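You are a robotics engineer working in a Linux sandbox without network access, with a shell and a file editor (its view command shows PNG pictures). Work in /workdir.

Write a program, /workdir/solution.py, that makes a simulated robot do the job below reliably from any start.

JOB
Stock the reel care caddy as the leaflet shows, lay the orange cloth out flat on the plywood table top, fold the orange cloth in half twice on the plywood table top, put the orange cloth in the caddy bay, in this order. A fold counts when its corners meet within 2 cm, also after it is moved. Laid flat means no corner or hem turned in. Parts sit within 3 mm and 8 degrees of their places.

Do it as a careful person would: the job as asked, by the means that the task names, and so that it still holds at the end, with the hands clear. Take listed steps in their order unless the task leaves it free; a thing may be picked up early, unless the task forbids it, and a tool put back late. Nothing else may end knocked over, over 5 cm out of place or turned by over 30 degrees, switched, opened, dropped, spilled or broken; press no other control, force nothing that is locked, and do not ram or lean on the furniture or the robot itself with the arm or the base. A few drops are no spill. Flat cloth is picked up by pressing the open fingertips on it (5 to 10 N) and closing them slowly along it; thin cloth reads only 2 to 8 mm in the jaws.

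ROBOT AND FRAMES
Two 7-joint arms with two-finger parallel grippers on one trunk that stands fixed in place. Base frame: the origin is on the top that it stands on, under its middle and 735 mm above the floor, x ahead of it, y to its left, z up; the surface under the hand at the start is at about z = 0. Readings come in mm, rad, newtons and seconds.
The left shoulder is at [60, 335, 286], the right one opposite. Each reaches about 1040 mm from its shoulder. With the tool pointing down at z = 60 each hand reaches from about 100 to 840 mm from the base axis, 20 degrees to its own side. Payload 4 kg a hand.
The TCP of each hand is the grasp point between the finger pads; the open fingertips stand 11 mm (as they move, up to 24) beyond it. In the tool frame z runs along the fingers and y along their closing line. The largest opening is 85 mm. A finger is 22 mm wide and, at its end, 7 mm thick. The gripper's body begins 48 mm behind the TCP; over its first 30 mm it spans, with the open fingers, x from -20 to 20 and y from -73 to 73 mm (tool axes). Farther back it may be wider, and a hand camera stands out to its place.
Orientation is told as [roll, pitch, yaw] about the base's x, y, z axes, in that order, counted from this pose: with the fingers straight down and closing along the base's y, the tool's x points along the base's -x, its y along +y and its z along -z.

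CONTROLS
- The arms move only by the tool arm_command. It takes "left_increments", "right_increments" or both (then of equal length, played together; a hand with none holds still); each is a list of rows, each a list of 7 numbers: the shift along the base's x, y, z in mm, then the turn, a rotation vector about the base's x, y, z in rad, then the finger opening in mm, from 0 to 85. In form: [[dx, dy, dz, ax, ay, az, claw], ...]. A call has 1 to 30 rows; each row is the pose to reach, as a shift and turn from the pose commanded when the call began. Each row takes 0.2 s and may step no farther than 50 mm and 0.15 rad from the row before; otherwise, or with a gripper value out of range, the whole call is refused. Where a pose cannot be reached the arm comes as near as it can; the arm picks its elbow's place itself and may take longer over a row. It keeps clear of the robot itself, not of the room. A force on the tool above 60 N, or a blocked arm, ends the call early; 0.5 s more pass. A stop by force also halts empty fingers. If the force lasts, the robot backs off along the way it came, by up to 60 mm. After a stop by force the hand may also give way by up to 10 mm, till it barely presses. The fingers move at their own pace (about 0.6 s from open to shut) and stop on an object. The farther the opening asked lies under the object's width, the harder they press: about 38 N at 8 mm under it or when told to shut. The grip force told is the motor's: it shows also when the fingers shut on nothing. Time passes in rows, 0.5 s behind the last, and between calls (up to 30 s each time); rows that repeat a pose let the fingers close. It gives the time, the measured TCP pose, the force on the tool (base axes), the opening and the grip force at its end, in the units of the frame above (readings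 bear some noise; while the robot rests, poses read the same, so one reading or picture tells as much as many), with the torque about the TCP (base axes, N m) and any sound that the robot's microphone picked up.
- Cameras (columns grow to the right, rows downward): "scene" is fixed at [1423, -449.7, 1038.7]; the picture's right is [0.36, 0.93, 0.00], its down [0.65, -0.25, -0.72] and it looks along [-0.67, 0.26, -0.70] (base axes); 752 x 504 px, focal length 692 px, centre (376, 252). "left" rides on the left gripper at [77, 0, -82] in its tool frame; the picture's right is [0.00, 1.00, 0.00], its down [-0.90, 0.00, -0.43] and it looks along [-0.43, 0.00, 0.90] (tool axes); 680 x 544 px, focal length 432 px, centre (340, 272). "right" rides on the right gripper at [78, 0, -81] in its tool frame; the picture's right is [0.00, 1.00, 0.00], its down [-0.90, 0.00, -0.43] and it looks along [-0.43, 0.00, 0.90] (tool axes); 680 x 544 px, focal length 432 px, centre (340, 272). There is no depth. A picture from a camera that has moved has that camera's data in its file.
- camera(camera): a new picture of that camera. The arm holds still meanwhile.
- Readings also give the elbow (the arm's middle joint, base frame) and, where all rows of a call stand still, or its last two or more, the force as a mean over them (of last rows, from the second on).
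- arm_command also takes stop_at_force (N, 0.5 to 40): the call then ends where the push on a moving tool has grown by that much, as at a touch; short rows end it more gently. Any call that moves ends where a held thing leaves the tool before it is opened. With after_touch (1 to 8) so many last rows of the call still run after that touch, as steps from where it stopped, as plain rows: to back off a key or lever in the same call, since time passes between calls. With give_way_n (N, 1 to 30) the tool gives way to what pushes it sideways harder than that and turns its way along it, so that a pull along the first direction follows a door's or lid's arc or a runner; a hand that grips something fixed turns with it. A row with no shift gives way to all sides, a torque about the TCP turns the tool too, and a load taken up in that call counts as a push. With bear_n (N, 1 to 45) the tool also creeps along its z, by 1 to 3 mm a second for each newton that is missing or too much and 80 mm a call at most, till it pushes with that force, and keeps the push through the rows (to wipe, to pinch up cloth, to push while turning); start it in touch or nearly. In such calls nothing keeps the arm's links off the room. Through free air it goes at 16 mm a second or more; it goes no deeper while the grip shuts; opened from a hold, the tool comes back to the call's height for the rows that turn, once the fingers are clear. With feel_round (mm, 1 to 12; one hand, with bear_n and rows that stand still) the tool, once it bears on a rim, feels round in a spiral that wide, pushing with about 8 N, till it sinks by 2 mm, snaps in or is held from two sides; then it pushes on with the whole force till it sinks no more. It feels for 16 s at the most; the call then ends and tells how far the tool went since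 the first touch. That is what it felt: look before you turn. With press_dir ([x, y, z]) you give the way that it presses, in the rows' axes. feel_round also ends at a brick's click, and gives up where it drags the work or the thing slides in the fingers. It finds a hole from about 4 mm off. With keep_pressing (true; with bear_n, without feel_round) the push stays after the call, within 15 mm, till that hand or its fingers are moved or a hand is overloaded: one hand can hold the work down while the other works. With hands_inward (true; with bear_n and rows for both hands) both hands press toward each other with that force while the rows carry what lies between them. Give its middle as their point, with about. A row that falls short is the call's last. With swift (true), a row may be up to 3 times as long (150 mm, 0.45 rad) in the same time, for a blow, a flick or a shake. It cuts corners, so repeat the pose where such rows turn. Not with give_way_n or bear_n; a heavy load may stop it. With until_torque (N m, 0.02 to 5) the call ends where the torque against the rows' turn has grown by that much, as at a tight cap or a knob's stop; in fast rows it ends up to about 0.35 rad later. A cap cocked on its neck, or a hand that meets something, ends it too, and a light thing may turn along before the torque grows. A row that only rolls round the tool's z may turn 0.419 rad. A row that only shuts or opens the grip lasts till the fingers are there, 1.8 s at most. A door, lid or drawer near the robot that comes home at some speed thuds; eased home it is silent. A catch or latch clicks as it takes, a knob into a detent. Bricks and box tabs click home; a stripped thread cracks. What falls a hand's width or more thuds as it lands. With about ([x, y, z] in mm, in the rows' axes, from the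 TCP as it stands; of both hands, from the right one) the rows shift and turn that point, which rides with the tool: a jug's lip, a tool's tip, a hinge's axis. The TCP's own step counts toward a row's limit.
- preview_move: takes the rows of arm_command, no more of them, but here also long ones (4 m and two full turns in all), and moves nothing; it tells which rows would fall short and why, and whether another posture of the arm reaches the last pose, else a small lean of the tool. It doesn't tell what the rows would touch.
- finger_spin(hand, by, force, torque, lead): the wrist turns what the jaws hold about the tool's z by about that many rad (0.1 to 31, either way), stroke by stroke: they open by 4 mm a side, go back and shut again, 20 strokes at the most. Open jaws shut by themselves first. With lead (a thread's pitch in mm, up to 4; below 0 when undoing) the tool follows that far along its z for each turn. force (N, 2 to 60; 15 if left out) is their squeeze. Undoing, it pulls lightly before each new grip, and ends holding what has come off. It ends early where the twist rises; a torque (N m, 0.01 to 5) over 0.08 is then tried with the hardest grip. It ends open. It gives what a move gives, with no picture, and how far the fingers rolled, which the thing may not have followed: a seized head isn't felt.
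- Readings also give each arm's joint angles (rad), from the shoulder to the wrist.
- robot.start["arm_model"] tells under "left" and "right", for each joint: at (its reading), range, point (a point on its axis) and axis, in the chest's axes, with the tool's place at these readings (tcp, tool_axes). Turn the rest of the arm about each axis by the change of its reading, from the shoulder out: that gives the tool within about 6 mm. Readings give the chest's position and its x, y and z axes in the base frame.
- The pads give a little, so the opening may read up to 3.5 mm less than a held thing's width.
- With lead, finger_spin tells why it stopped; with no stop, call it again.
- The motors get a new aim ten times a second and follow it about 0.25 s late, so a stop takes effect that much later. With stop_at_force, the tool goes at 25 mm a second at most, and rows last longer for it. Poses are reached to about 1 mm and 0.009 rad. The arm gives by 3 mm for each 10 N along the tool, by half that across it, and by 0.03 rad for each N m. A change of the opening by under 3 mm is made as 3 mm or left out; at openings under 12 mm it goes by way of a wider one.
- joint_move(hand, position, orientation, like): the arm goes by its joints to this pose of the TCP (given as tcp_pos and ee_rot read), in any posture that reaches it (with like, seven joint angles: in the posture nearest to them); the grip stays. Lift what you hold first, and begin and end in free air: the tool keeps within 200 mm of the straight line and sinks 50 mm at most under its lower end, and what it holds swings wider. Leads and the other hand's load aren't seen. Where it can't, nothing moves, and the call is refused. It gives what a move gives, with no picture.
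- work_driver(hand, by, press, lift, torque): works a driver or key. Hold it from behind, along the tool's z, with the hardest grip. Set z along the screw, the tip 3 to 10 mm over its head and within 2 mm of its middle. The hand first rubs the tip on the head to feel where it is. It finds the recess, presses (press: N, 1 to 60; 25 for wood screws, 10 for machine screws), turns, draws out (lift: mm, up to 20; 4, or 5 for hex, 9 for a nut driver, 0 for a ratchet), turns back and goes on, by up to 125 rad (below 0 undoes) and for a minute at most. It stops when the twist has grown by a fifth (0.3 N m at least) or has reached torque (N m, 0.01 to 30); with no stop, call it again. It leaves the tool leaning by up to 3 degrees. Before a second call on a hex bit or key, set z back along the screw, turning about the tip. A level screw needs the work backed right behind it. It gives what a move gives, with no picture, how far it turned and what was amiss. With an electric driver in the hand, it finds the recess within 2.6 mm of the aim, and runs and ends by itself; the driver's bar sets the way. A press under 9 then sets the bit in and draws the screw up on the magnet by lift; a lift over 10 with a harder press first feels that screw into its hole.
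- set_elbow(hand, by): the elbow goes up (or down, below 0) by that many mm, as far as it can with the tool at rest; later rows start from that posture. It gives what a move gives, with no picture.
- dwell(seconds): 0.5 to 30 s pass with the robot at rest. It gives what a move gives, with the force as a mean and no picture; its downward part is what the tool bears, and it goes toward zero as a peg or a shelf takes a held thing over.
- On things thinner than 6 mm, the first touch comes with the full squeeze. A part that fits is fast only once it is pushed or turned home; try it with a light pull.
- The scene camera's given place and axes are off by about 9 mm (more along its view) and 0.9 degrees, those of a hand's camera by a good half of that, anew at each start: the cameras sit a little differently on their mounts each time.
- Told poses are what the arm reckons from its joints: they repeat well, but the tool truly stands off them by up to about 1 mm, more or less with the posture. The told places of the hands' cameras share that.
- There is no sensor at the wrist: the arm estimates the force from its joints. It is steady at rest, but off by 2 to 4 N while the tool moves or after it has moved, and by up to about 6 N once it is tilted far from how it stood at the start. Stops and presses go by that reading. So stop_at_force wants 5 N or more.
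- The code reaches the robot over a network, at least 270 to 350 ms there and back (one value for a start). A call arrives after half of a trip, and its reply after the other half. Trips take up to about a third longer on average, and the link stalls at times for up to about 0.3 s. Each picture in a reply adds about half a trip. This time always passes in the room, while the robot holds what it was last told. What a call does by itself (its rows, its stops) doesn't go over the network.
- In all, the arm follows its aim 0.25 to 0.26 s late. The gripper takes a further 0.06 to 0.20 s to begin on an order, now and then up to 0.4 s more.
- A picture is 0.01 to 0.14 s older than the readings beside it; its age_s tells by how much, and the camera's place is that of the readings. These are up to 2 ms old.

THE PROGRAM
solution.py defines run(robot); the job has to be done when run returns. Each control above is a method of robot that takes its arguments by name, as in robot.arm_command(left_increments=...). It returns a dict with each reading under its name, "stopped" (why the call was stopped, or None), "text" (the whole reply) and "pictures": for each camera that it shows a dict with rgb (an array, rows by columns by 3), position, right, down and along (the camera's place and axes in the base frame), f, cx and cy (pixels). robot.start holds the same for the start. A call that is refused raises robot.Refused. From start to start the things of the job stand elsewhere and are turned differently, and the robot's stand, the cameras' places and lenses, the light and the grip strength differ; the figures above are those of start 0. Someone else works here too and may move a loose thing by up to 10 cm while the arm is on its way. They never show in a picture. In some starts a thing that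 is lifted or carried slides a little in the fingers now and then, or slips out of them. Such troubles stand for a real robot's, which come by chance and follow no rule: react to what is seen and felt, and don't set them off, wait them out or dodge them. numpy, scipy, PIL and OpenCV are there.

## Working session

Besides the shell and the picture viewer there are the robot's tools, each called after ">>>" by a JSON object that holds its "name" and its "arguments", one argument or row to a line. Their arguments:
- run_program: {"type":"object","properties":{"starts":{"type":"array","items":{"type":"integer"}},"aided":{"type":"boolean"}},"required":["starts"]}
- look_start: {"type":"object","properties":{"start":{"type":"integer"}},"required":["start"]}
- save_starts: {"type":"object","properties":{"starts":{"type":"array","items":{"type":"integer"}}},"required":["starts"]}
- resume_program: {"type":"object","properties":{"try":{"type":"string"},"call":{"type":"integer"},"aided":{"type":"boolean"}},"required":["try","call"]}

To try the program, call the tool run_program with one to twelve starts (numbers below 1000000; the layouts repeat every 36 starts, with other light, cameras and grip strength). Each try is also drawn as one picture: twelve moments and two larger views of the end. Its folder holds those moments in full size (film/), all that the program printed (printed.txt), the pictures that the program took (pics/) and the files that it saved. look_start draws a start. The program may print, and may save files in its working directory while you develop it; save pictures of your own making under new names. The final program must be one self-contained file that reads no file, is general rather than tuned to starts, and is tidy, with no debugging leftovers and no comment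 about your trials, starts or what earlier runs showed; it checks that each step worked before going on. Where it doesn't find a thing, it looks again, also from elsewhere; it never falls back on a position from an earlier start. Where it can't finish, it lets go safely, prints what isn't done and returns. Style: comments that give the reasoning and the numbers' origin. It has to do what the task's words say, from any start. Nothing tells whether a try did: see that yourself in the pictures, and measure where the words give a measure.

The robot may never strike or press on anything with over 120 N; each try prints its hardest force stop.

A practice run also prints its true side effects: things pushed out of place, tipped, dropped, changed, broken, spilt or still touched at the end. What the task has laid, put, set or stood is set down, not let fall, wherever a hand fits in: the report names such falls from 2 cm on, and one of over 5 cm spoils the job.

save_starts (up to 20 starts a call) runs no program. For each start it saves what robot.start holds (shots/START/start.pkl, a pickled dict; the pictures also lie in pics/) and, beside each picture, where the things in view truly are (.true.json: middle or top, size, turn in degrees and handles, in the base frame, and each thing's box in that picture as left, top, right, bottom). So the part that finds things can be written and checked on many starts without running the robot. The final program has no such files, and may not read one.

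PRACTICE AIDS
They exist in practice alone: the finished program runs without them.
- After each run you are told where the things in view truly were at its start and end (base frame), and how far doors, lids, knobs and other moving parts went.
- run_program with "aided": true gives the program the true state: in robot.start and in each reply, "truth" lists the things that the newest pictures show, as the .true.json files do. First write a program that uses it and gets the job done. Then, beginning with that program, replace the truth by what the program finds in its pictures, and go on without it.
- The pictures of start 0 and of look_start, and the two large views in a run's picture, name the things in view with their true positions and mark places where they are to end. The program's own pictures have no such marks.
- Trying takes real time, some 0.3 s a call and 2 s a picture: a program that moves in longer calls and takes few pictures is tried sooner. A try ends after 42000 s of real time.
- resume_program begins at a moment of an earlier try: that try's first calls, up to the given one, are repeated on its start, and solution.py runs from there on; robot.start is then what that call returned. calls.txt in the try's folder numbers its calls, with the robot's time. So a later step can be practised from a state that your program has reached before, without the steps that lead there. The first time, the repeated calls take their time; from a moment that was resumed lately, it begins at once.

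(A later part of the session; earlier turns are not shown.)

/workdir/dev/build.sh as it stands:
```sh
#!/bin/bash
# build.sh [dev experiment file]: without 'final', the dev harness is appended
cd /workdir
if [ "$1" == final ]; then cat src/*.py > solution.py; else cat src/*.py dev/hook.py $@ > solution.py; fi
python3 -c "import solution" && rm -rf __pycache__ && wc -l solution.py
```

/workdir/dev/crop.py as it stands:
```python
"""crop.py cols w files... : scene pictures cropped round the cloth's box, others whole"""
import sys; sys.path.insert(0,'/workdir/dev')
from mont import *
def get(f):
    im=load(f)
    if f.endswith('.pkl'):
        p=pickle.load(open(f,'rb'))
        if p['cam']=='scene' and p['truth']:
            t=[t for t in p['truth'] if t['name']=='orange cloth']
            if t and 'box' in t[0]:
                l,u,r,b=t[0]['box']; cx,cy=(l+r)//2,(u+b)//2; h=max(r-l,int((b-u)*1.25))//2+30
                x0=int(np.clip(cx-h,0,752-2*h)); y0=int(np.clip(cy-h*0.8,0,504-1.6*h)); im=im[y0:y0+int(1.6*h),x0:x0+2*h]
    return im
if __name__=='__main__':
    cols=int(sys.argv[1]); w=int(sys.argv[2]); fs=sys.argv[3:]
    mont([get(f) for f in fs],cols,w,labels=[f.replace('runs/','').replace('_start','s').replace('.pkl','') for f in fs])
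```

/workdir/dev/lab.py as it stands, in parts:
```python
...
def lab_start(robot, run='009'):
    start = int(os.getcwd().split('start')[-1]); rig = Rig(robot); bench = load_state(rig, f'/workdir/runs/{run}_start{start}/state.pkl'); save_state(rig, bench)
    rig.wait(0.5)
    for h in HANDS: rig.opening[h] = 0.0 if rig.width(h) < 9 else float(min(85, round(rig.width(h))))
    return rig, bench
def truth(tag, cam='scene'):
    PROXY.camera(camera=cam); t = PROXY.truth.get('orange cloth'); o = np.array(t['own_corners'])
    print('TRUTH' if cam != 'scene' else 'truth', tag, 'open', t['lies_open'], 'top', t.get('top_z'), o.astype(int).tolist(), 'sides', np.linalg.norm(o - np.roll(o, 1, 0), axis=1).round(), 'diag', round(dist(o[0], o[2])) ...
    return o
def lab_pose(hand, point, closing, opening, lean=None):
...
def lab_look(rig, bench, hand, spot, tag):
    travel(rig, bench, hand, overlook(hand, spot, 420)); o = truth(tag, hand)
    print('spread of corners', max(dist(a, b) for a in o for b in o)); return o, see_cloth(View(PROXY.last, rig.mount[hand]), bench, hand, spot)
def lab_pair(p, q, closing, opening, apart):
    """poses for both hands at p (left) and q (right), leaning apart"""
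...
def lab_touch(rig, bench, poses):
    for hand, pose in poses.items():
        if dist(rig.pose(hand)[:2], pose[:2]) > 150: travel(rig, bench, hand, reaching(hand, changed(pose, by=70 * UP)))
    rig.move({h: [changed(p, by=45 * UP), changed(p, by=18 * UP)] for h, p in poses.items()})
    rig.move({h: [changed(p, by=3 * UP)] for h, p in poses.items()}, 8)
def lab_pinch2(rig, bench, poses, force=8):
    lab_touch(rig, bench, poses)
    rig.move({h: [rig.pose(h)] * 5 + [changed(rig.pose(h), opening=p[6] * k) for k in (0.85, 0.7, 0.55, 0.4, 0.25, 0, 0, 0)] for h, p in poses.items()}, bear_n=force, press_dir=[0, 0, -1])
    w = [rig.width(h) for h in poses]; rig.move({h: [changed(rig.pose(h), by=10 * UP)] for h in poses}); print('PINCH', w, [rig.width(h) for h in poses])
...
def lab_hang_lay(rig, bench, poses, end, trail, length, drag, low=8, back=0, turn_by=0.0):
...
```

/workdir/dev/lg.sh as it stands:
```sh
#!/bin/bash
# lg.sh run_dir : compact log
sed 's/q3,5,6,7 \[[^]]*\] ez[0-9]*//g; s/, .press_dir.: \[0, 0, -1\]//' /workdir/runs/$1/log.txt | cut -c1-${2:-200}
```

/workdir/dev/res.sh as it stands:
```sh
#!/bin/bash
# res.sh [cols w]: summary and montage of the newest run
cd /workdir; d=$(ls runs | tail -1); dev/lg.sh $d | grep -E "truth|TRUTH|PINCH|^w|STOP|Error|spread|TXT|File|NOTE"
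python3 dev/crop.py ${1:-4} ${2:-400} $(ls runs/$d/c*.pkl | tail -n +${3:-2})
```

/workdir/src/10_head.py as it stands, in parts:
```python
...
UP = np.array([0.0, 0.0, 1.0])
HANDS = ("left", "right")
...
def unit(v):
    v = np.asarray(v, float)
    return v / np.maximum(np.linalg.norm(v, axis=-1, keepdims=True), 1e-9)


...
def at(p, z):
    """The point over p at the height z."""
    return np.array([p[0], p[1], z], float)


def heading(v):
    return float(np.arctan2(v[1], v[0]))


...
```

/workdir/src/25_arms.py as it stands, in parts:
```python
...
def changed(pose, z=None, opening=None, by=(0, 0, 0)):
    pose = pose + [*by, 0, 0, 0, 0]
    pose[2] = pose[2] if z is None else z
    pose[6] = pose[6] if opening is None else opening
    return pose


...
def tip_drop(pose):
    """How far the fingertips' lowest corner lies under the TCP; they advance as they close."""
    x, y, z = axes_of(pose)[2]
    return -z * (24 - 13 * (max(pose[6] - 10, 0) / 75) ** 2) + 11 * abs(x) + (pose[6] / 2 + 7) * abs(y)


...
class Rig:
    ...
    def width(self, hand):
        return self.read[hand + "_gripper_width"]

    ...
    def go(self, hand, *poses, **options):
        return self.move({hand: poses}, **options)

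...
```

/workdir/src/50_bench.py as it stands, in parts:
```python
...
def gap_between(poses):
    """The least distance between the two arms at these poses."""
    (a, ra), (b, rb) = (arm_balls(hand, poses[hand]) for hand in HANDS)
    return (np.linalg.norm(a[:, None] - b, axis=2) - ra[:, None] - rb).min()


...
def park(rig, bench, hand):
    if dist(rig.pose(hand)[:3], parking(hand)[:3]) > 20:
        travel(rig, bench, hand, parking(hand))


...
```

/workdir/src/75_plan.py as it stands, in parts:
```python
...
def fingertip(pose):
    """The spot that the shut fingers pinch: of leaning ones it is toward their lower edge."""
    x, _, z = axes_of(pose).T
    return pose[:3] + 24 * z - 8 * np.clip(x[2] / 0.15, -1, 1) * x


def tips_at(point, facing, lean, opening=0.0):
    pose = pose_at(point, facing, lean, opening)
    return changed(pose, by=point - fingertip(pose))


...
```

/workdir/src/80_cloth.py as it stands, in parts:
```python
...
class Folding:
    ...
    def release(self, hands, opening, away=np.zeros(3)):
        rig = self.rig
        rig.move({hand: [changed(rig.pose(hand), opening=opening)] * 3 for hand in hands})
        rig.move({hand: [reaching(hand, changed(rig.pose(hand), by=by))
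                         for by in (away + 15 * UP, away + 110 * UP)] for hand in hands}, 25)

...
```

View /workdir/tmp/v.jpg

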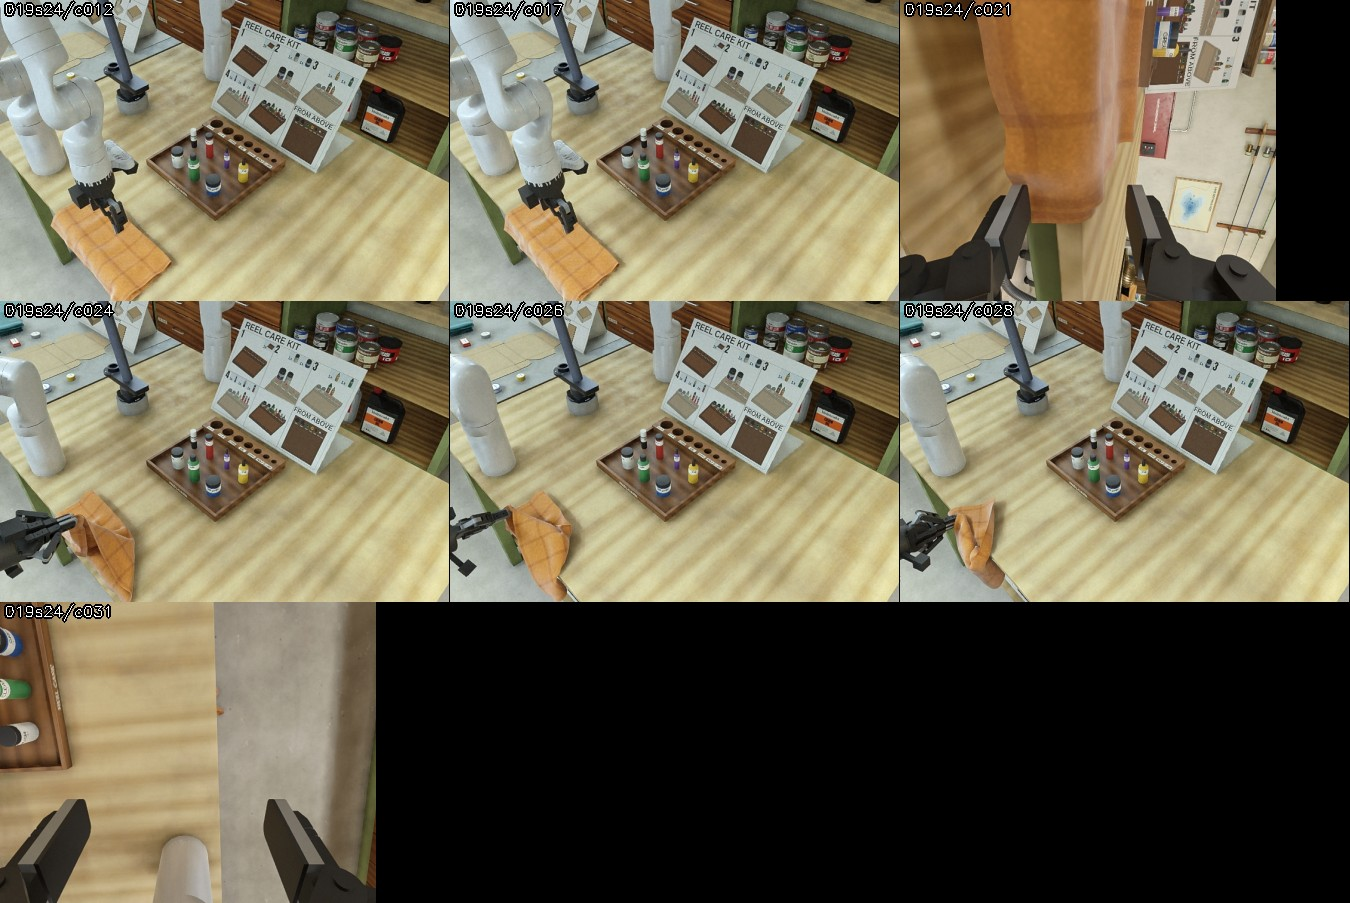

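```bash
cd /workdir; cat >> dev/lab.py <<'E'
def lab_edge_pinch(rig, bench, hand, edge, inward, opening, gap=6, force=8):
    pose = lab_pose(hand, edge + inward * (opening / 2 - gap), heading(inward), opening, np.zeros(3)); lab_touch(rig, bench, {hand: pose}); here = rig.pose(hand)
    rig.go(hand, *[here] * 6, *(changed(here, opening=opening * (1 - k), by=inward * opening / 2 * k + UP * (tip_drop(changed(here, opening=opening * (1 - k))) - tip_drop(here))) for k in list(np.linspace(0, 1, 11)[1:]) + [1, 1, 1]), bear_n=force, press_dir=[0, 0, -1])
    w = rig.width(hand); rig.go(hand, changed(rig.pose(hand), by=10 * UP)); print('PINCH edge', w, rig.width(hand)); PROXY.camera(camera=hand)
    return changed(pose, by=inward * opening / 2, opening=0) + [0, 0, tip_drop(changed(pose, opening=0)) - tip_drop(pose), 0, 0, 0, 0]
E
cat > dev/x3.py <<'E'
def dev_run(robot):
    rig, bench = lab_start(robot); h = 'right'
    o = truth('begin'); A, B = (o[0] + o[3]) / 2, (o[1] + o[2]) / 2; a = unit(at(B - A, 0)); n = np.cross(UP, a); A = at(A, 0)
    mid = at((A + B) / 2, 0)
    poses = {'right': lab_edge_pinch(rig, bench, h, mid - n * 4 - a * 12, n, 62)}
    o = truth('pinched')
    here = poses['right'] = tips_at(fingertip(poses['right']) + 3 * UP - n * 25, poses['right'][3], n * 0.35); rig.go(h, here)
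    poses['left'] = lab_pair(mid + n * 108, mid, heading(a), 44, 0.45)['left']
    print('NOTE gap', gap_between(poses)); lab_pinch2(rig, bench, {'left': poses['left']})
    lab_hang_lay(rig, bench, poses, (570, -240), a, 140, 90, low=14).release(HANDS, 40, -12 * a)
    park(rig, bench, 'left')
    o, ol = lab_look(rig, bench, 'right', (650, -230), 'fold2')
E
dev/build.sh dev/lab.py dev/x3.py
```

```text
1928 solution.py
```

>>> {"name": "resume_program", "arguments": {
  "try": "010_start24",
  "call": 90,
  "aided": true
}}

```text
start 24: the program ran to its end; ended at 288 s after 25 calls; force stops 0; side effects: none; picture: runs/020_start24/film.png
truly, at the start (base frame, mm): grease jar middle [465.0, -77.0, 32.0], turned 42.0 degrees; polish jar middle [325.0, -77.0, 36.0], turned -42.0 degrees; cleaner bottle middle [395.0, -80.0, 52.0], turned 0.0 degrees; reel oil bottle middle [490.0, 8.0, 49.0], turned 57.0 degrees; swab tube middle [363.0, 6.0, 49.0], turned -19.0 degrees; wax stick middle [300.0, 3.0, 40.0], turned -57.0 degrees; graphite tube middle [427.0, 10.0, 46.0], turned 19.0 degrees; orange cloth middle [845.0, 69.0, 23.0], its own corners [[796.0, -14.0, 8.0], [857.0, 46.0, 1.0], [923.0, 28.0, 1.0], [770.0, 147.0, 1.0]], 23% lying open; plywood table top top [395.0, -2.0, 0.0], turned 0.0 degrees; caddy bay top [395.0, -28.0, 8.0], turned 0.0 degrees; caddy leaflet middle [401.0, 266.0, 133.0], turned 0.0 degrees; reel care caddy middle [395.0, -2.0, 14.0], turned 0.0 degrees
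truly, at the end (base frame, mm): grease jar middle [465.0, -77.0, 32.0], turned 42.0 degrees; polish jar middle [325.0, -77.0, 36.0], turned -42.0 degrees; cleaner bottle middle [395.0, -80.0, 52.0], turned 0.0 degrees; reel oil bottle middle [490.0, 8.0, 49.0], turned 57.0 degrees; swab tube middle [363.0, 6.0, 49.0], turned -19.0 degrees; wax stick middle [300.0, 3.0, 40.0], turned -57.0 degrees; graphite tube middle [427.0, 10.0, 46.0], turned 19.0 degrees; orange cloth middle [612.0, -240.0, 8.0], its own corners [[612.0, -333.0, 1.0], [724.0, -276.0, 3.0], [735.0, -267.0, 3.0], [617.0, -334.0, 9.0]], 30% lying open; plywood table top top [395.0, -2.0, 0.0], turned 0.0 degrees; caddy bay top [395.0, -28.0, 8.0], turned 0.0 degrees; caddy leaflet middle [401.0, 266.0, 133.0], turned 0.0 degrees; reel care caddy middle [395.0, -2.0, 14.0], turned 0.0 degrees
```

```bash
cd /workdir; dev/res.sh 3 450 2
```

```text
truth begin open 0.5 top 25.0 [[324, -340, 2], [630, -298, 3], [641, -291, 1], [330, -328, 1]] sides [ 13. 309.  13. 313.] diag 321 302
PINCH edge 5.3 3.1
truth pinched open 0.45 top 33.0 [[341, -332, 7], [613, -300, 3], [627, -294, 1], [340, -323, 3]] sides [ 10. 274.  15. 288.] diag 289 274
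NOTE gap 16.910160448803254
PINCH [2.8] [2.5]
truth hang open 0.15 top 188.0 [[764, -318, 75], [875, -281, 70], [879, -272, 51], [782, -304, 71]] sides [ 23. 117.  21. 104.] diag 126 96
w [3.1, 2.5]
TRUTH laid open 0.29 top 37.0 [[612, -332, 1], [723, -276, 3], [735, -266, 3], [618, -334, 9]] sides [ 10. 124.  16. 135.] diag 140 120
TRUTH fold2 open 0.3 top 31.0 [[612, -333, 1], [724, -276, 3], [735, -267, 3], [617, -334, 9]] sides [  9. 126.  14. 136.] diag 140 122
spread of corners 139.6030085635693
```

View /workdir/tmp/v.jpg

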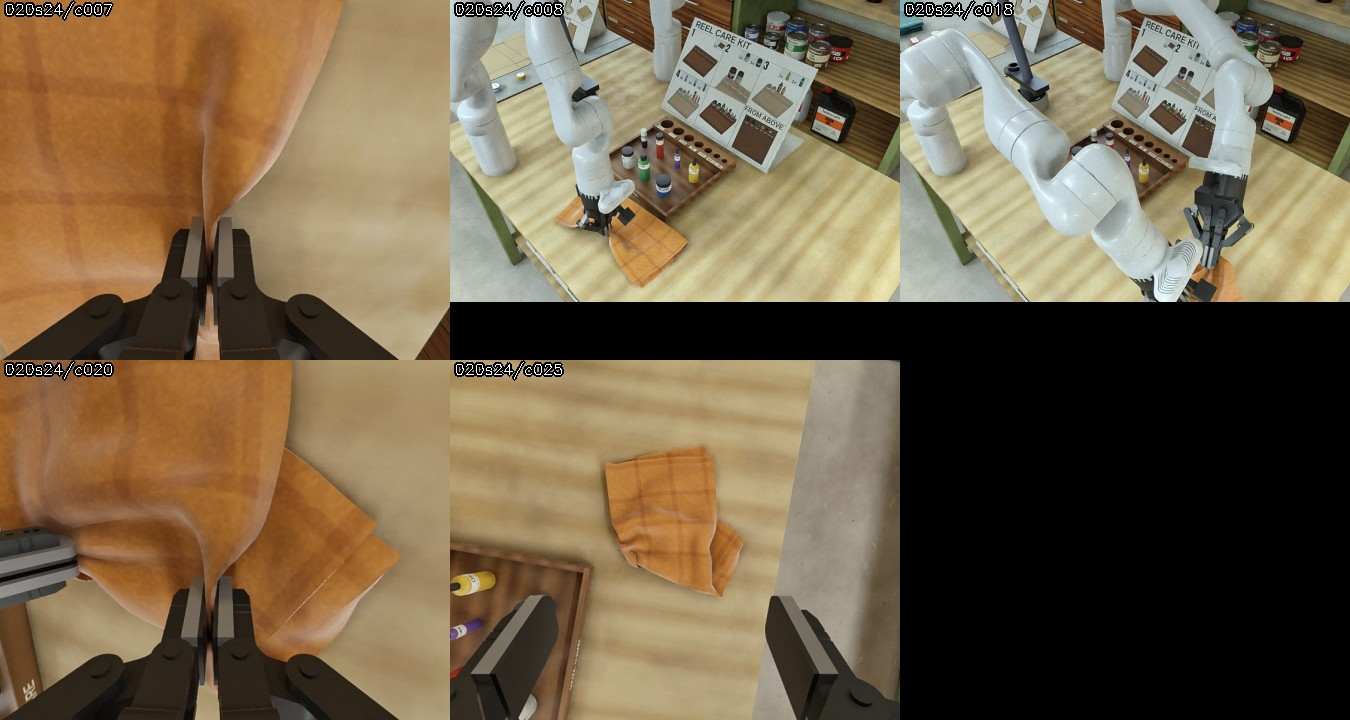

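```bash
cd /workdir; ls; wc -l src/*.py dev/*.py; cat src/10_head.py src/20_view.py src/25_arms.py
```

```text
dev
pics
runs
shots
solution.py
src
start0
tmp
    70 src/10_head.py
    52 src/20_view.py
   163 src/25_arms.py
   136 src/30_caddy.py
   260 src/40_parts.py
   215 src/50_bench.py
   346 src/60_stock.py
   107 src/70_outline.py
   160 src/75_plan.py
   205 src/80_cloth.py
     6 src/90_run.py
    16 dev/crop.py
    17 dev/e1.py
    27 dev/e2.py
    33 dev/e3.py
    24 dev/e4.py
    72 dev/hook.py
   124 dev/lab.py
    12 dev/lays.py
   101 dev/lib0.py
    13 dev/load.py
    17 dev/looks.py
    18 dev/m1.py
    17 dev/mont.py
    28 dev/t1.py
    20 dev/t10.py
    19 dev/t11.py
    11 dev/t12.py
    22 dev/t13.py
    23 dev/t14.py
    18 dev/t15.py
    13 dev/t16.py
    19 dev/t17.py
    29 dev/t2.py
    22 dev/t3.py
    35 dev/t4.py
    17 dev/t5.py
    27 dev/t6.py
    14 dev/t7.py
    22 dev/t8.py
    14 dev/t9.py
    98 dev/vis1.py
    19 dev/x1.py
    31 dev/x2.py
    12 dev/x3.py
  2724 total
"""Stock the reel care caddy, spread the orange cloth, fold it twice and lay it in the bay.

Lengths are in mm and angles in rad unless a name says degrees. Caddy coordinates are
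(u, v, z): from the caddy's middle, u along the rack toward its smallest hole, v toward
the rack and the leaflet behind it, z up from the table.
"""
import itertools
from collections import namedtuple

import cv2
import numpy as np
from scipy.ndimage import (binary_fill_holes, distance_transform_edt, gaussian_filter1d,
                           map_coordinates, maximum_filter1d)
from scipy.optimize import least_squares, minimize
from scipy.spatial.transform import Rotation as Rot

UP = np.array([0.0, 0.0, 1.0])
HANDS = ("left", "right")


class Trouble(Exception):
    """A step can't be finished; the text says what is missing."""


def unit(v):
    v = np.asarray(v, float)
    return v / np.maximum(np.linalg.norm(v, axis=-1, keepdims=True), 1e-9)


def dist(a, b):
    return float(np.linalg.norm(np.asarray(a, float) - np.asarray(b, float)))


def at(p, z):
    """The point over p at the height z."""
    return np.array([p[0], p[1], z], float)


def heading(v):
    return float(np.arctan2(v[1], v[0]))


def toward(angle):
    return np.array([np.cos(angle), np.sin(angle), 0.0])


def wrap(angle, period=2 * np.pi):
    return (angle + period / 2) % period - period / 2


def turn(angle):
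    c, s = np.cos(angle), np.sin(angle)
    return np.array([[c, -s, 0.0], [s, c, 0.0], [0.0, 0.0, 1.0]])


def to_base(pose, points):
    """Points of a frame that lies at pose (x, y, yaw) on the table, in the base frame."""
    return np.asarray(points, float) @ turn(pose[2]).T + at(pose, 0)


def from_base(pose, points):
    return (np.asarray(points, float) - at(pose, 0)) @ turn(pose[2])


def grid(centre, half, step, z):
    """Level grid of points: rows run along y, columns along x."""
    x, y = np.meshgrid(*(np.arange(-h, h + step / 2, step) for h in half))
    return np.stack([x + centre[0], y + centre[1], np.full(x.shape, float(z))], -1)


# ---------------------------------------------------------------------------- pictures

class View:
    """One picture of a hand camera. mount (shift, turn) corrects the camera's told place."""

    def __init__(self, picture, mount):
        self.rgb, self.f = picture["rgb"], picture["f"]
        self.middle = np.array([picture["cx"], picture["cy"]]) - 0.5
        axes = np.column_stack([picture[k] for k in ("right", "down", "along")])
        self.told = np.array(picture["position"], float), Rot.from_matrix(axes).as_matrix()
        self.place(mount)
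        # In logarithms, light and colour cast are offsets and drop out of differences.
        self.log = np.log(cv2.GaussianBlur(self.rgb.astype(np.float32), (0, 0), 0.8) + 6)
        self.grey = self.log.mean(2)
        self.slopes = [cv2.Sobel(self.log, cv2.CV_32F, *order) / 8 for order in ((1, 0), (0, 1))]

    def place(self, mount):
        p, R = self.told
        self.p, self.R = p + R @ mount[:3], R @ Rot.from_rotvec(mount[3:]).as_matrix()
        return self

    def project(self, points):
        q = (np.asarray(points, float) - self.p) @ self.R
        return self.middle + self.f * q[..., :2] / np.maximum(q[..., 2:], 1e-3)

    def on_level(self, pixels, z):
        """Where the rays through these pixels meet the level z."""
        flat = (np.asarray(pixels, float) - self.middle) / self.f
        ray = np.concatenate([flat, np.ones(flat.shape[:-1] + (1,))], -1) @ self.R.T
        return self.p + ray * (z - self.p[2]) / ray[..., 2:]

    def sees(self, pixels):
        """False outside the picture and behind the wide-open fingers and the palm."""
        u, v = pixels[..., 0], pixels[..., 1]
        height, width = self.grey.shape
        side, low = np.abs(u - self.middle[0]) / self.f, (v - self.middle[1]) / self.f
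        fingers = (low > 0.07) & (side > 0.24) & (side < 0.43 + low) | (low > 0.58)
        return (u > 3) & (u < width - 4) & (v > 3) & (v < height - 4) & ~fingers

    def sample(self, image, pixels):
        flat = pixels.reshape(-1, 2).astype(np.float32)
        rows = np.resize(flat, (len(flat) // 1000 + 1, 1000, 2))   # remap wants a table
        out = cv2.remap(image, rows, None, cv2.INTER_LINEAR, borderMode=cv2.BORDER_REPLICATE)
        out = out.reshape((-1,) + image.shape[2:])[:len(flat)]
        return out.reshape(pixels.shape[:-1] + image.shape[2:])

    def tones(self, reference):
        """Red over green, green over blue and brightness, each against a reference colour."""
        r, g, b = cv2.split(self.log - reference.astype(np.float32))
        return cv2.merge([r - g, g - b, (r + g + b) / 3])


# ---------------------------------------------------------------------------- the arms

# A pose is [x, y, z, facing, lean x, lean y, opening]: facing is the heading of the tool's
# x (the camera's side), lean the way and the angle that the fingers point off plumb.
SHOULDER = {"left": np.array([60.0, 335.0, 286.0]), "right": np.array([60.0, -335.0, 286.0])}
WRIST_BACK = 310.0      # from the TCP back to the wrist's centre, by the arm model
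LONGEST = 712.0         # shoulder to wrist; the straight arm has 735 and is singular there
SHORTEST = 290.0        # the elbow's limit allows 243
CAMERA, CAMERA_PITCH = np.array([77.5, 0.0, -81.5]), 0.445
WIDE = 85.0
DOWN_AXES = np.diag([-1.0, 1.0, -1.0])   # the tool's axes at roll = pitch = yaw = 0


def pose_at(p, facing, lean=(0, 0), opening=WIDE):
    return np.array([p[0], p[1], p[2], facing, lean[0], lean[1], opening], float)


def changed(pose, z=None, opening=None, by=(0, 0, 0)):
    pose = pose + [*by, 0, 0, 0, 0]
    pose[2] = pose[2] if z is None else z
    pose[6] = pose[6] if opening is None else opening
    return pose


def leaning(pose):
    return cv2.Rodrigues(np.array([pose[5], -pose[4], 0.0]))[0]


def axes_of(pose):
    c, s = np.cos(pose[3]), np.sin(pose[3])
    return leaning(pose) @ np.array([[c, s, 0.0], [s, -c, 0.0], [0.0, 0.0, -1.0]])


def tip_drop(pose):
    """How far the fingertips' lowest corner lies under the TCP; they advance as they close."""
    x, y, z = axes_of(pose)[2]
    return -z * (24 - 13 * (max(pose[6] - 10, 0) / 75) ** 2) + 11 * abs(x) + (pose[6] / 2 + 7) * abs(y)


def outward(hand, p):
    """Level direction from the hand's shoulder to the point."""
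    return unit(at(p[:3] - SHOULDER[hand], 0))


def least_lean(hand, p, way):
    """The least lean toward way that keeps the wrist in reach (cosine rule); inf if none does."""
    d = p[:3] - SHOULDER[hand]
    need = (d @ d + WRIST_BACK ** 2 - LONGEST ** 2) / (2 * WRIST_BACK)
    most = np.hypot(d @ way, d[2])
    if need > most:
        return np.inf
    return max(0.0, np.arcsin(max(need / most, -1.0)) - np.arctan2(-d[2], d @ way))


def reaching(hand, pose):
    """The pose, leaning away from the shoulder by as much more as the arm needs to get there."""
    way = outward(hand, pose)
    for extra in np.arange(0, 1.3, 0.02):
        tried = pose + [0, 0, 0, 0, *(extra * way[:2]), 0]
        if dist(pose[:3] - WRIST_BACK * axes_of(tried)[:, 2], SHOULDER[hand]) <= LONGEST + 0.5:
            break
    return tried


def overlook(hand, spot, height):
    """A pose whose camera sees the spot from that height, as nearly from above as it can."""
    way = outward(hand, at(spot, 0))
    for back in sorted(range(-200, 600, 20), key=lambda b: abs(b - 60)):
        # Aiming 0.13 rad short puts the spot in the half of the picture free of fingers.
        pose = pose_at((0, 0, 0), heading(way),
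                       way * (CAMERA_PITCH + np.arctan2(back, height) - 0.13))
        pose[:3] = at(spot, height) - back * way - axes_of(pose) @ CAMERA
        arm = pose[:3] - WRIST_BACK * axes_of(pose)[:, 2] - SHOULDER[hand]
        if np.linalg.norm(arm) <= LONGEST and arm @ way > 160:   # not over the first joint
            return pose
    return None


def parking(hand):
    return pose_at((380, np.sign(SHOULDER[hand][1]) * 400, 450), 0)


class Rig:
    """Both arms and their cameras, moved by absolute poses."""

    def __init__(self, robot):
        self.robot, self.read = robot, robot.start
        self.opening = dict.fromkeys(HANDS, WIDE)
        self.mount = {hand: np.zeros(6) for hand in HANDS}

    def width(self, hand):
        return self.read[hand + "_gripper_width"]

    def force(self, hand):
        return np.array(self.read[hand + "_force"], float)

    def pose(self, hand):
        R = Rot.from_euler("xyz", self.read[hand + "_ee_rot"]).as_matrix() @ DOWN_AXES
        lean = unit(R[:2, 2]) * np.arccos(np.clip(-R[2, 2], -1, 1))
        pose = pose_at(self.read[hand + "_tcp_pos"], 0, lean, self.opening[hand])
        pose[3] = heading(leaning(pose).T @ R[:, 0])
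        return pose

    def note(self, reply):
        self.read = {**self.read, **reply}
        return reply["stopped"]

    def move(self, ways, step=45.0, **options):
        """Pass through each hand's poses, in step with the other; gives why it stopped."""
        # One more row at the end lets the arm come to rest before it is read.
        knots = {hand: np.array([self.pose(hand), *way, way[-1]]) for hand, way in ways.items()}
        counts = 1
        for hand, knot in knots.items():
            # The last joint has its stop where the camera faces the shoulder: never turn past.
            out = np.array([heading(outward(hand, pose)) for pose in knot])
            knot[:, 3] = out + wrap(knot[:, 3] - out)
            change = np.diff(knot, axis=0)
            angle = np.abs(change[:, 3]) + np.linalg.norm(change[:, 4:6], axis=1)
            shift = np.linalg.norm(change[:, :3], axis=1)
            counts = np.maximum(counts, np.ceil(np.maximum(shift / step, angle / 0.13)))
        rows = {hand: [changed(a + (b - a) * (k + 1) / n, opening=b[6])
                       for a, b, n in zip(knot, knot[1:], counts) for k in range(int(n))]
                for hand, knot in knots.items()}
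        for first in range(0, int(counts.sum()), 30):
            call = {}
            for hand, poses in rows.items():
                now, poses = self.pose(hand), poses[first:first + 30]
                call[hand + "_increments"] = [
                    [*(pose[:3] - now[:3]).tolist(),
                     *Rot.from_matrix(axes_of(pose) @ axes_of(now).T).as_rotvec().tolist(),
                     float(pose[6])] for pose in poses]
                self.opening[hand] = poses[-1][6]
            stopped = self.note(self.robot.arm_command(**call, **options))
            if stopped:
                return stopped
        return None

    def go(self, hand, *poses, **options):
        return self.move({hand: poses}, **options)

    def feel_down(self, hand, pose, force):
        """Go to the pose till something is touched; True if it was reached."""
        # The force is reckoned from the joints and jumps at times: a real touch stops it twice.
        return not (self.go(hand, pose, stop_at_force=force)
                    and (self.force(hand)[2] > 5 or self.go(hand, pose, stop_at_force=force)))

    def unwind(self, hand):
        """Park by the joints, with the elbow up and the wrist in the middle of its range."""
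        pose = parking(hand)
        angles = Rot.from_matrix(axes_of(pose) @ DOWN_AXES).as_euler("xyz")
        self.note(self.robot.joint_move(hand=hand, position=pose[:3].tolist(),
                                        orientation=angles.tolist(),
                                        like=[0, 0.3, 0, 1.3, 0, 1.4, 0]))

    def wait(self, seconds):
        self.note(self.robot.dwell(seconds=seconds))

    def look(self, hand):
        reply = self.robot.camera(camera=hand)
        self.note(reply)
        return View(reply["pictures"][hand], self.mount[hand])
```

```bash
cd /workdir; cat src/50_bench.py src/70_outline.py
```

```text
# --------------------------------------------------------------------------- the bench

# The hand as balls in the tool frame (x, y, z, radius): knuckles, body, camera, wrist.
HAND_BALLS = np.array([[0, 0, -8, 16], [0, 38, -50, 28], [0, -38, -50, 28], [-12, 0, -100, 45],
                       [75, 0, -97, 32], [55, 22, -152, 35], [55, -22, -152, 35],
                       [0, 0, -160, 48], [0, 0, -230, 52], [0, 0, -310, 66]], float)
UPPER_ARM, FOREARM = 421.0, 314.0
LEAFLET_HEIGHT, LEAFLET_SLOPE = 265.0, np.radians(60)
TALLEST = 95.0          # top of the tallest container in the caddy
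WALLS = np.array([at(-CADDY_HALF, 0), at(CADDY_HALF, RACK_Z)])
RACK = np.array([[HOLE_U[0] - 20, HOLE_V - 20, 0], [HOLE_U[-1] + 8, HOLE_V + 20, TALLEST]])
CELL = 5.0


def forearm_of(hand, wrist):
    """From the wrist to the elbow, with the elbow up."""
    span, along = min(dist(wrist, SHOULDER[hand]), LONGEST), unit(wrist - SHOULDER[hand])
    back = (span ** 2 + FOREARM ** 2 - UPPER_ARM ** 2) / (2 * span)
    return unit(UP - along * along[2]) * np.sqrt(max(FOREARM ** 2 - back ** 2, 0)) - along * back


def can_take(hand, pose):
    """Whether the pose is in reach, with the last two joints well off their stops."""
    fingers = axes_of(pose)[:, 2]
    wrist = pose[:3] - WRIST_BACK * fingers
    return bool(SHORTEST <= dist(wrist, SHOULDER[hand]) <= LONGEST + 1
                and np.hypot(*(wrist - SHOULDER[hand])[:2]) > 160
                and unit(forearm_of(hand, wrist)) @ fingers < 0.25     # a bend under 105 degrees
                and abs(wrap(pose[3] - heading(outward(hand, pose)))) < 2.0)


def arm_balls(hand, pose):
    """Centres and radii of balls that enclose the hand and the forearm."""
    centres = pose[:3] + HAND_BALLS[:, :3] @ axes_of(pose).T
    forearm = centres[-1] + np.outer([0.3, 0.6, 0.9], forearm_of(hand, centres[-1]))
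    return np.vstack([centres, forearm]), np.append(HAND_BALLS[:, 3], [55.0] * 3)


def gap_between(poses):
    """The least distance between the two arms at these poses."""
    (a, ra), (b, rb) = (arm_balls(hand, poses[hand]) for hand in HANDS)
    return (np.linalg.norm(a[:, None] - b, axis=2) - ra[:, None] - rb).min()


def outside_box(points, low, high):
    return np.linalg.norm(np.maximum(np.maximum(low - points, points - high), 0), axis=-1)


class Bench:
    """What the pictures have shown of the table: caddy, leaflet and the free top."""

    def __init__(self):
        self.caddy = {}       # by hand: each arm's reckoning is about 1 mm off the other's
        self.white = {}       # by hand: the labels' colour in that camera
        self.cells = grid((500, -100), (750, 850), CELL, 0)
        self.top = np.zeros(self.cells.shape[:2], bool)
        self.room = None      # distance of each cell from the border of the free top
        self.leaflet = None   # its two ends in u and its foot in v

    def frame(self):
        return np.mean(list(self.caddy.values()), 0)

    def add_view(self, hand, view):
        """Plywood and cloth are warmer than the labels; the floor and the leaflet are not."""
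        pixels = view.project(self.cells)
        tones = cv2.GaussianBlur(view.sample(view.tones(self.white[hand]), pixels), (0, 0), 1)
        warm = (tones[..., 0] + tones[..., 1] > 0.13) & (tones[..., 2] > -1.3) & view.sees(pixels)
        warm = cv2.morphologyEx(warm.astype(np.uint8), cv2.MORPH_OPEN, np.ones((5, 5), np.uint8))
        labels = cv2.connectedComponents(warm, connectivity=4)[1]
        self.top |= (labels == np.bincount(labels[warm > 0], minlength=1).argmax()) & (warm > 0)
        local = from_base(self.frame(), self.cells)[..., :2]
        caddy = (np.abs(local) < CADDY_HALF).all(-1)
        free = binary_fill_holes(self.top | caddy) & ~caddy
        self.room = CELL * (distance_transform_edt(free) - distance_transform_edt(~free))
        # The leaflet is what covers the top behind the rack; its ends are sought from outside.
        def first_covered(u, v):
            line = np.column_stack(np.broadcast_arrays(u, v, 0))
            return line[(self.room_at(to_base(self.frame(), line)) < 0).argmax()]

        foot = min(first_covered(u, np.arange(150, 400, CELL))[1] for u in (-80, -40, 0, 40))
        ends = [first_covered(side * np.arange(400, 0, -CELL), foot + 60)[0] for side in (-1, 1)]
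        self.leaflet = (*ends, foot - 15)   # it may stand a little askew

    def shift_caddy(self, hand, pose):
        change = pose - self.caddy[hand]
        self.caddy = {hand: old + change for hand, old in self.caddy.items()}

    def check_caddy(self, hand, view):
        """Correct the caddy's pose by a few mm from a close view; False if it isn't there."""
        share, pose, _ = fit_rack(view, self.caddy[hand])
        if share > 0.1:
            self.shift_caddy(hand, pose)
        return share > 0.1

    def follow_caddy(self, hand, view):
        """Find the caddy anew in a view from above: it stands loose, and someone may move it."""
        for half, spread in ((180, 0.05), (300, 0.6)):
            share, pose, _ = refind_rack(view, self.caddy[hand], half, spread)
            if share > 0.4:
                self.shift_caddy(hand, pose)
                return True
        return False

    def room_at(self, points):
        """How far these points lie inside the free top; below zero outside it."""
        index = (np.asarray(points)[..., 1::-1] - self.cells[0, 0, 1::-1]) / CELL
        room = map_coordinates(self.room, index.reshape(-1, 2).T, order=1, mode="nearest")
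        return room.reshape(index.shape[:-1])

    def clearance(self, hand, pose, tallest_in_bay=0.0):
        """How far the arm keeps off the caddy, what stands in it and the leaflet."""
        centres, radii = arm_balls(hand, pose)
        local = from_base(self.frame(), centres)
        u, v, z = local.T
        first, last, foot = self.leaflet or (-400, 400, CADDY_HALF[1])
        face = (foot - v) * np.sin(LEAFLET_SLOPE) + z * np.cos(LEAFLET_SLOPE)
        aside = np.maximum(first - u, u - last)
        front = np.maximum(face, z - LEAFLET_HEIGHT)
        leaflet = np.where((aside > 0) & (front > 0), np.hypot(aside, front),
                           np.maximum(aside, front))
        walls = outside_box(local, WALLS[0], at(WALLS[1], max(RACK_Z, tallest_in_bay)))
        return (np.minimum.reduce([leaflet, walls, outside_box(local, *RACK)]) - radii).min()


def route(bench, hand, start, goal, lowest):
    """Up, across and down to the goal, crossing no lower than lowest and clear of the bench."""
    for z in np.arange(lowest, 451, 30):
        ends = [reaching(hand, changed(pose, z=max(pose[2], z))) for pose in (start, goal)]
        ends[0][3] = ends[1][3] + wrap(ends[0][3] - ends[1][3])
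        if all(bench.clearance(hand, pose, TALLEST) > 15 for pose in np.linspace(*ends, 12)[1:-1]):
            break
    return [changed(ends[0], opening=start[6]), ends[1], goal]


def travel(rig, bench, hand, goal, lowest=130.0):
    return rig.go(hand, *route(bench, hand, rig.pose(hand), goal, lowest))


def park(rig, bench, hand):
    if dist(rig.pose(hand)[:3], parking(hand)[:3]) > 20:
        travel(rig, bench, hand, parking(hand))


def above(hand, p, turned=0.0):
    """Fingers down over the point, the camera turned by so much from the far side."""
    return reaching(hand, pose_at(p, heading(outward(hand, p)) + turned))


def find_caddy(rig, bench, hand):
    """Look over the table, spot by spot, till the rack shows; gives the caddy's rough pose."""
    for spot in ((400, -80), (400, 200), (400, -380), (700, 150), (700, -300)):
        pose = overlook(hand, spot, 560)
        if pose is None:
            continue
        travel(rig, bench, hand, pose) if bench.caddy else rig.go(hand, pose)
        view = rig.look(hand)
        share, caddy, edges = fit_rack(
            view, find_rack(view, spot, 450, np.radians(np.arange(0, 360, 3)))[1], True)
        if share > 0.45:
            return caddy, (view, edges)
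    raise Trouble("the caddy wasn't found")


def calibrate(rig, bench, hand):
    """Find the caddy, and from views of its rack the camera's true mount.

    Turning the hand tells the mount's shift from the caddy's, moving it tells their turns apart.
    """
    caddy, overview = find_caddy(rig, bench, hand)
    sightings = [overview]
    for u, z, turned in ((70, 260, -1.2), (0, 320, 0), (-70, 240, 1.2), (-60, 300, 0.6),
                         (60, 260, -0.6), (0, 250, 0)):
        rig.go(hand, above(hand, to_base(caddy, (u, 60, z)), turned))
        rig.wait(0.5)
        view = rig.look(hand)
        share, _, edges = refind_rack(view, caddy, 180, 0.05, True)
        if share > 0.45:
            sightings.append((view, edges))
        if len(sightings) >= 4:
            pose, mount, misfits = fit_mount(sightings, caddy)
            if max(misfits) < 0.5:   # pixels
                rig.mount[hand], bench.caddy[hand] = mount, pose
                bench.white[hand] = label_white(overview[0].place(mount), pose)
                bench.add_view(hand, overview[0])
                return
            del sightings[int(np.argmax(misfits))]
    raise Trouble(f"the {hand} camera couldn't be calibrated on the caddy")


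def nearer_hand(p):
    return min(HANDS, key=lambda hand: dist(p[:2], SHOULDER[hand][:2]))


def other(hand):
    return HANDS[hand == "left"]


def survey(rig):
    """Calibrate both cameras and map the table round the caddy."""
    bench = Bench()
    rig.move({hand: [changed(rig.pose(hand), z=450)] for hand in HANDS})
    for hand in HANDS:
        rig.unwind(hand)
    for hand in HANDS:
        calibrate(rig, bench, hand)
        for u, v in itertools.product((-400, 400), (-170, 170)):
            spot = to_base(bench.caddy[hand], (u, v, 0))
            pose = overlook(hand, spot, 600)
            if spot[0] > 250 and nearer_hand(spot) == hand and pose is not None:
                travel(rig, bench, hand, pose)
                bench.add_view(hand, rig.look(hand))
        park(rig, bench, hand)
    return bench


# -------------------------------------------------------------------- seeing the cloth

SIDE = 310.0            # the cloth is a square of five checks of 62 mm

# A point of the outline: the way into the cloth there, and how much it is like a true corner.
Corner = namedtuple("Corner", "point inward score")


def fit_line(points):
    """Middle, direction (from the first point to the last) and scatter of the points."""
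    middle = points.mean(0)
    _, spread, axes = np.linalg.svd(points - middle, full_matrices=False)
    return (middle, axes[0] * np.sign(axes[0] @ (points[-1] - points[0])),
            spread[1] / np.sqrt(len(points)))


def crossing(a, b):
    """Where two level lines, each (point, direction, ...), meet."""
    return a[0] + a[1] * np.cross(b[0] - a[0], b[1])[2] / (np.cross(a[1], b[1])[2] + 1e-9)


class Outline:
    """The cloth as it lies, seen from above at one cell a millimetre."""

    def __init__(self, cells, mask, whole):
        self.origin, self.whole, self.area = cells[0, 0], whole, float(mask.sum())
        self.centre = cells[mask].mean(0)
        self.depth = distance_transform_edt(mask) - distance_transform_edt(~mask)
        border = cv2.findContours(mask.astype(np.uint8), cv2.RETR_EXTERNAL,
                                  cv2.CHAIN_APPROX_NONE)[0][0][::-1, 0]
        border = gaussian_filter1d(cells[border[:, 1], border[:, 0]], 1.5, axis=0, mode="wrap")
        length = np.cumsum(np.linalg.norm(border - np.roll(border, 1, 0), axis=1))
        steps = np.arange(length[0], length[-1], 1.0)
        # Counterclockwise, a point each millimetre.
        self.border = np.column_stack([np.interp(steps, length, c) for c in border.T])

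    def inside(self, points):
        """How far the points lie inside the outline."""
        index = (points - self.origin)[..., 1::-1]
        return map_coordinates(self.depth, index.reshape(-1, 2).T, order=1,
                               mode="nearest").reshape(index.shape[:-1])

    def corners(self):
        """The outline's tips. A true corner is sharp and square, between straight hems."""
        border, found = self.border, []
        before, after = (unit(s * (np.roll(border, -s * 22, 0) - border)) for s in (-1, 1))
        bend = np.arctan2(np.cross(before, after)[:, 2], (before * after).sum(1))
        for i in np.flatnonzero((bend > 0.45) & (bend == maximum_filter1d(bend, 45, mode="wrap"))):
            a, b = (fit_line(border.take(i + s * np.arange(5, 38), 0, mode="wrap")) for s in (-1, 1))
            misfit = [np.arcsin(a[1] @ b[1]) / 0.3, max(a[2], b[2]) / 1.5,
                      dist(crossing(a, b), border[i]) / 8]
            found.append(Corner(border[i], unit(a[1] + b[1]), 1 / (1 + np.square(misfit).sum())))
        return found

    def quad(self):
        """The four-cornered figure that fits the outline, counterclockwise."""
        box = cv2.boxPoints(cv2.minAreaRect(self.border[:, :2].astype(np.float32)))
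        quad = np.array([at(p, self.origin[2]) for p in box])
        for _ in range(2):
            lines = []
            for a, b in zip(quad, np.roll(quad, -1, 0)):
                marks = np.linspace(a, b, 50)[4:-4]
                nearest = np.linalg.norm(marks[:, None] - self.border, axis=2).argmin(1)
                lines.append(fit_line(self.border[nearest]))
            quad = np.array([crossing(lines[k - 1], lines[k]) for k in range(4)])
        return quad

    def lies_as(self, long, short):
        """How far the outline is from a rectangle of that size: sides, diagonals, corners."""
        quad = self.quad()
        sides = np.linalg.norm(quad - np.roll(quad, -1, 0), axis=1)
        wanted = np.roll([long, short] * 2, int(sides[::2].sum() < sides[1::2].sum()))
        return (sides - wanted, dist(quad[0], quad[2]) - dist(quad[1], quad[3]),
                -self.inside(quad))


def box_corners(low, high):
    return np.array(list(itertools.product(*zip(low, high))), float)


def see_cloth(view, bench, hand, centre):
    """The largest patch on the table that is much redder than the plywood, or None."""
    cells = grid(centre, (400, 400), 1.0, 2.0)
    pixels = view.project(cells)
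    # The caddy's wood and the red tube are as red as the cloth: leave them out.
    covered = np.zeros(view.grey.shape, np.float32)
    for box in (WALLS, RACK):
        hull = view.project(to_base(bench.caddy[hand], box_corners(box[0] - 2, box[1] + 2)))
        cv2.fillConvexPoly(covered, cv2.convexHull(hull.clip(-9999, 9999).astype(np.int32)), 1.0)
    room, seen = bench.room_at(cells), view.sees(pixels)
    usable = seen & (view.sample(covered, pixels) < 0.5) & (room > -30)
    if (usable & (room > 10)).sum() < 20000:
        return None
    red = view.sample(view.tones(bench.white[hand])[..., 0].copy(), pixels)
    # The cloth lies 0.33 over the plywood in this tone; its border is half way up.
    mask = (red > np.percentile(red[usable & (room > 10)], 25) + 0.18) & usable
    mask = cv2.morphologyEx(mask.astype(np.uint8), cv2.MORPH_OPEN, np.ones((3, 3), np.uint8))
    labels = cv2.connectedComponents(mask, connectivity=4)[1]
    mask = binary_fill_holes(labels == np.bincount(labels[(mask > 0) & (room > 0)],
                                                   minlength=2).argmax())
    if not 0.08 < mask.sum() / SIDE ** 2 < 1.5:
        return None
    rim = cv2.dilate(mask.astype(np.uint8), np.ones((5, 5), np.uint8)) > 0
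    whole = seen[rim].all() and not (rim[[0, -1]].any() or rim[:, [0, -1]].any())
    return Outline(cells, mask, whole)
```

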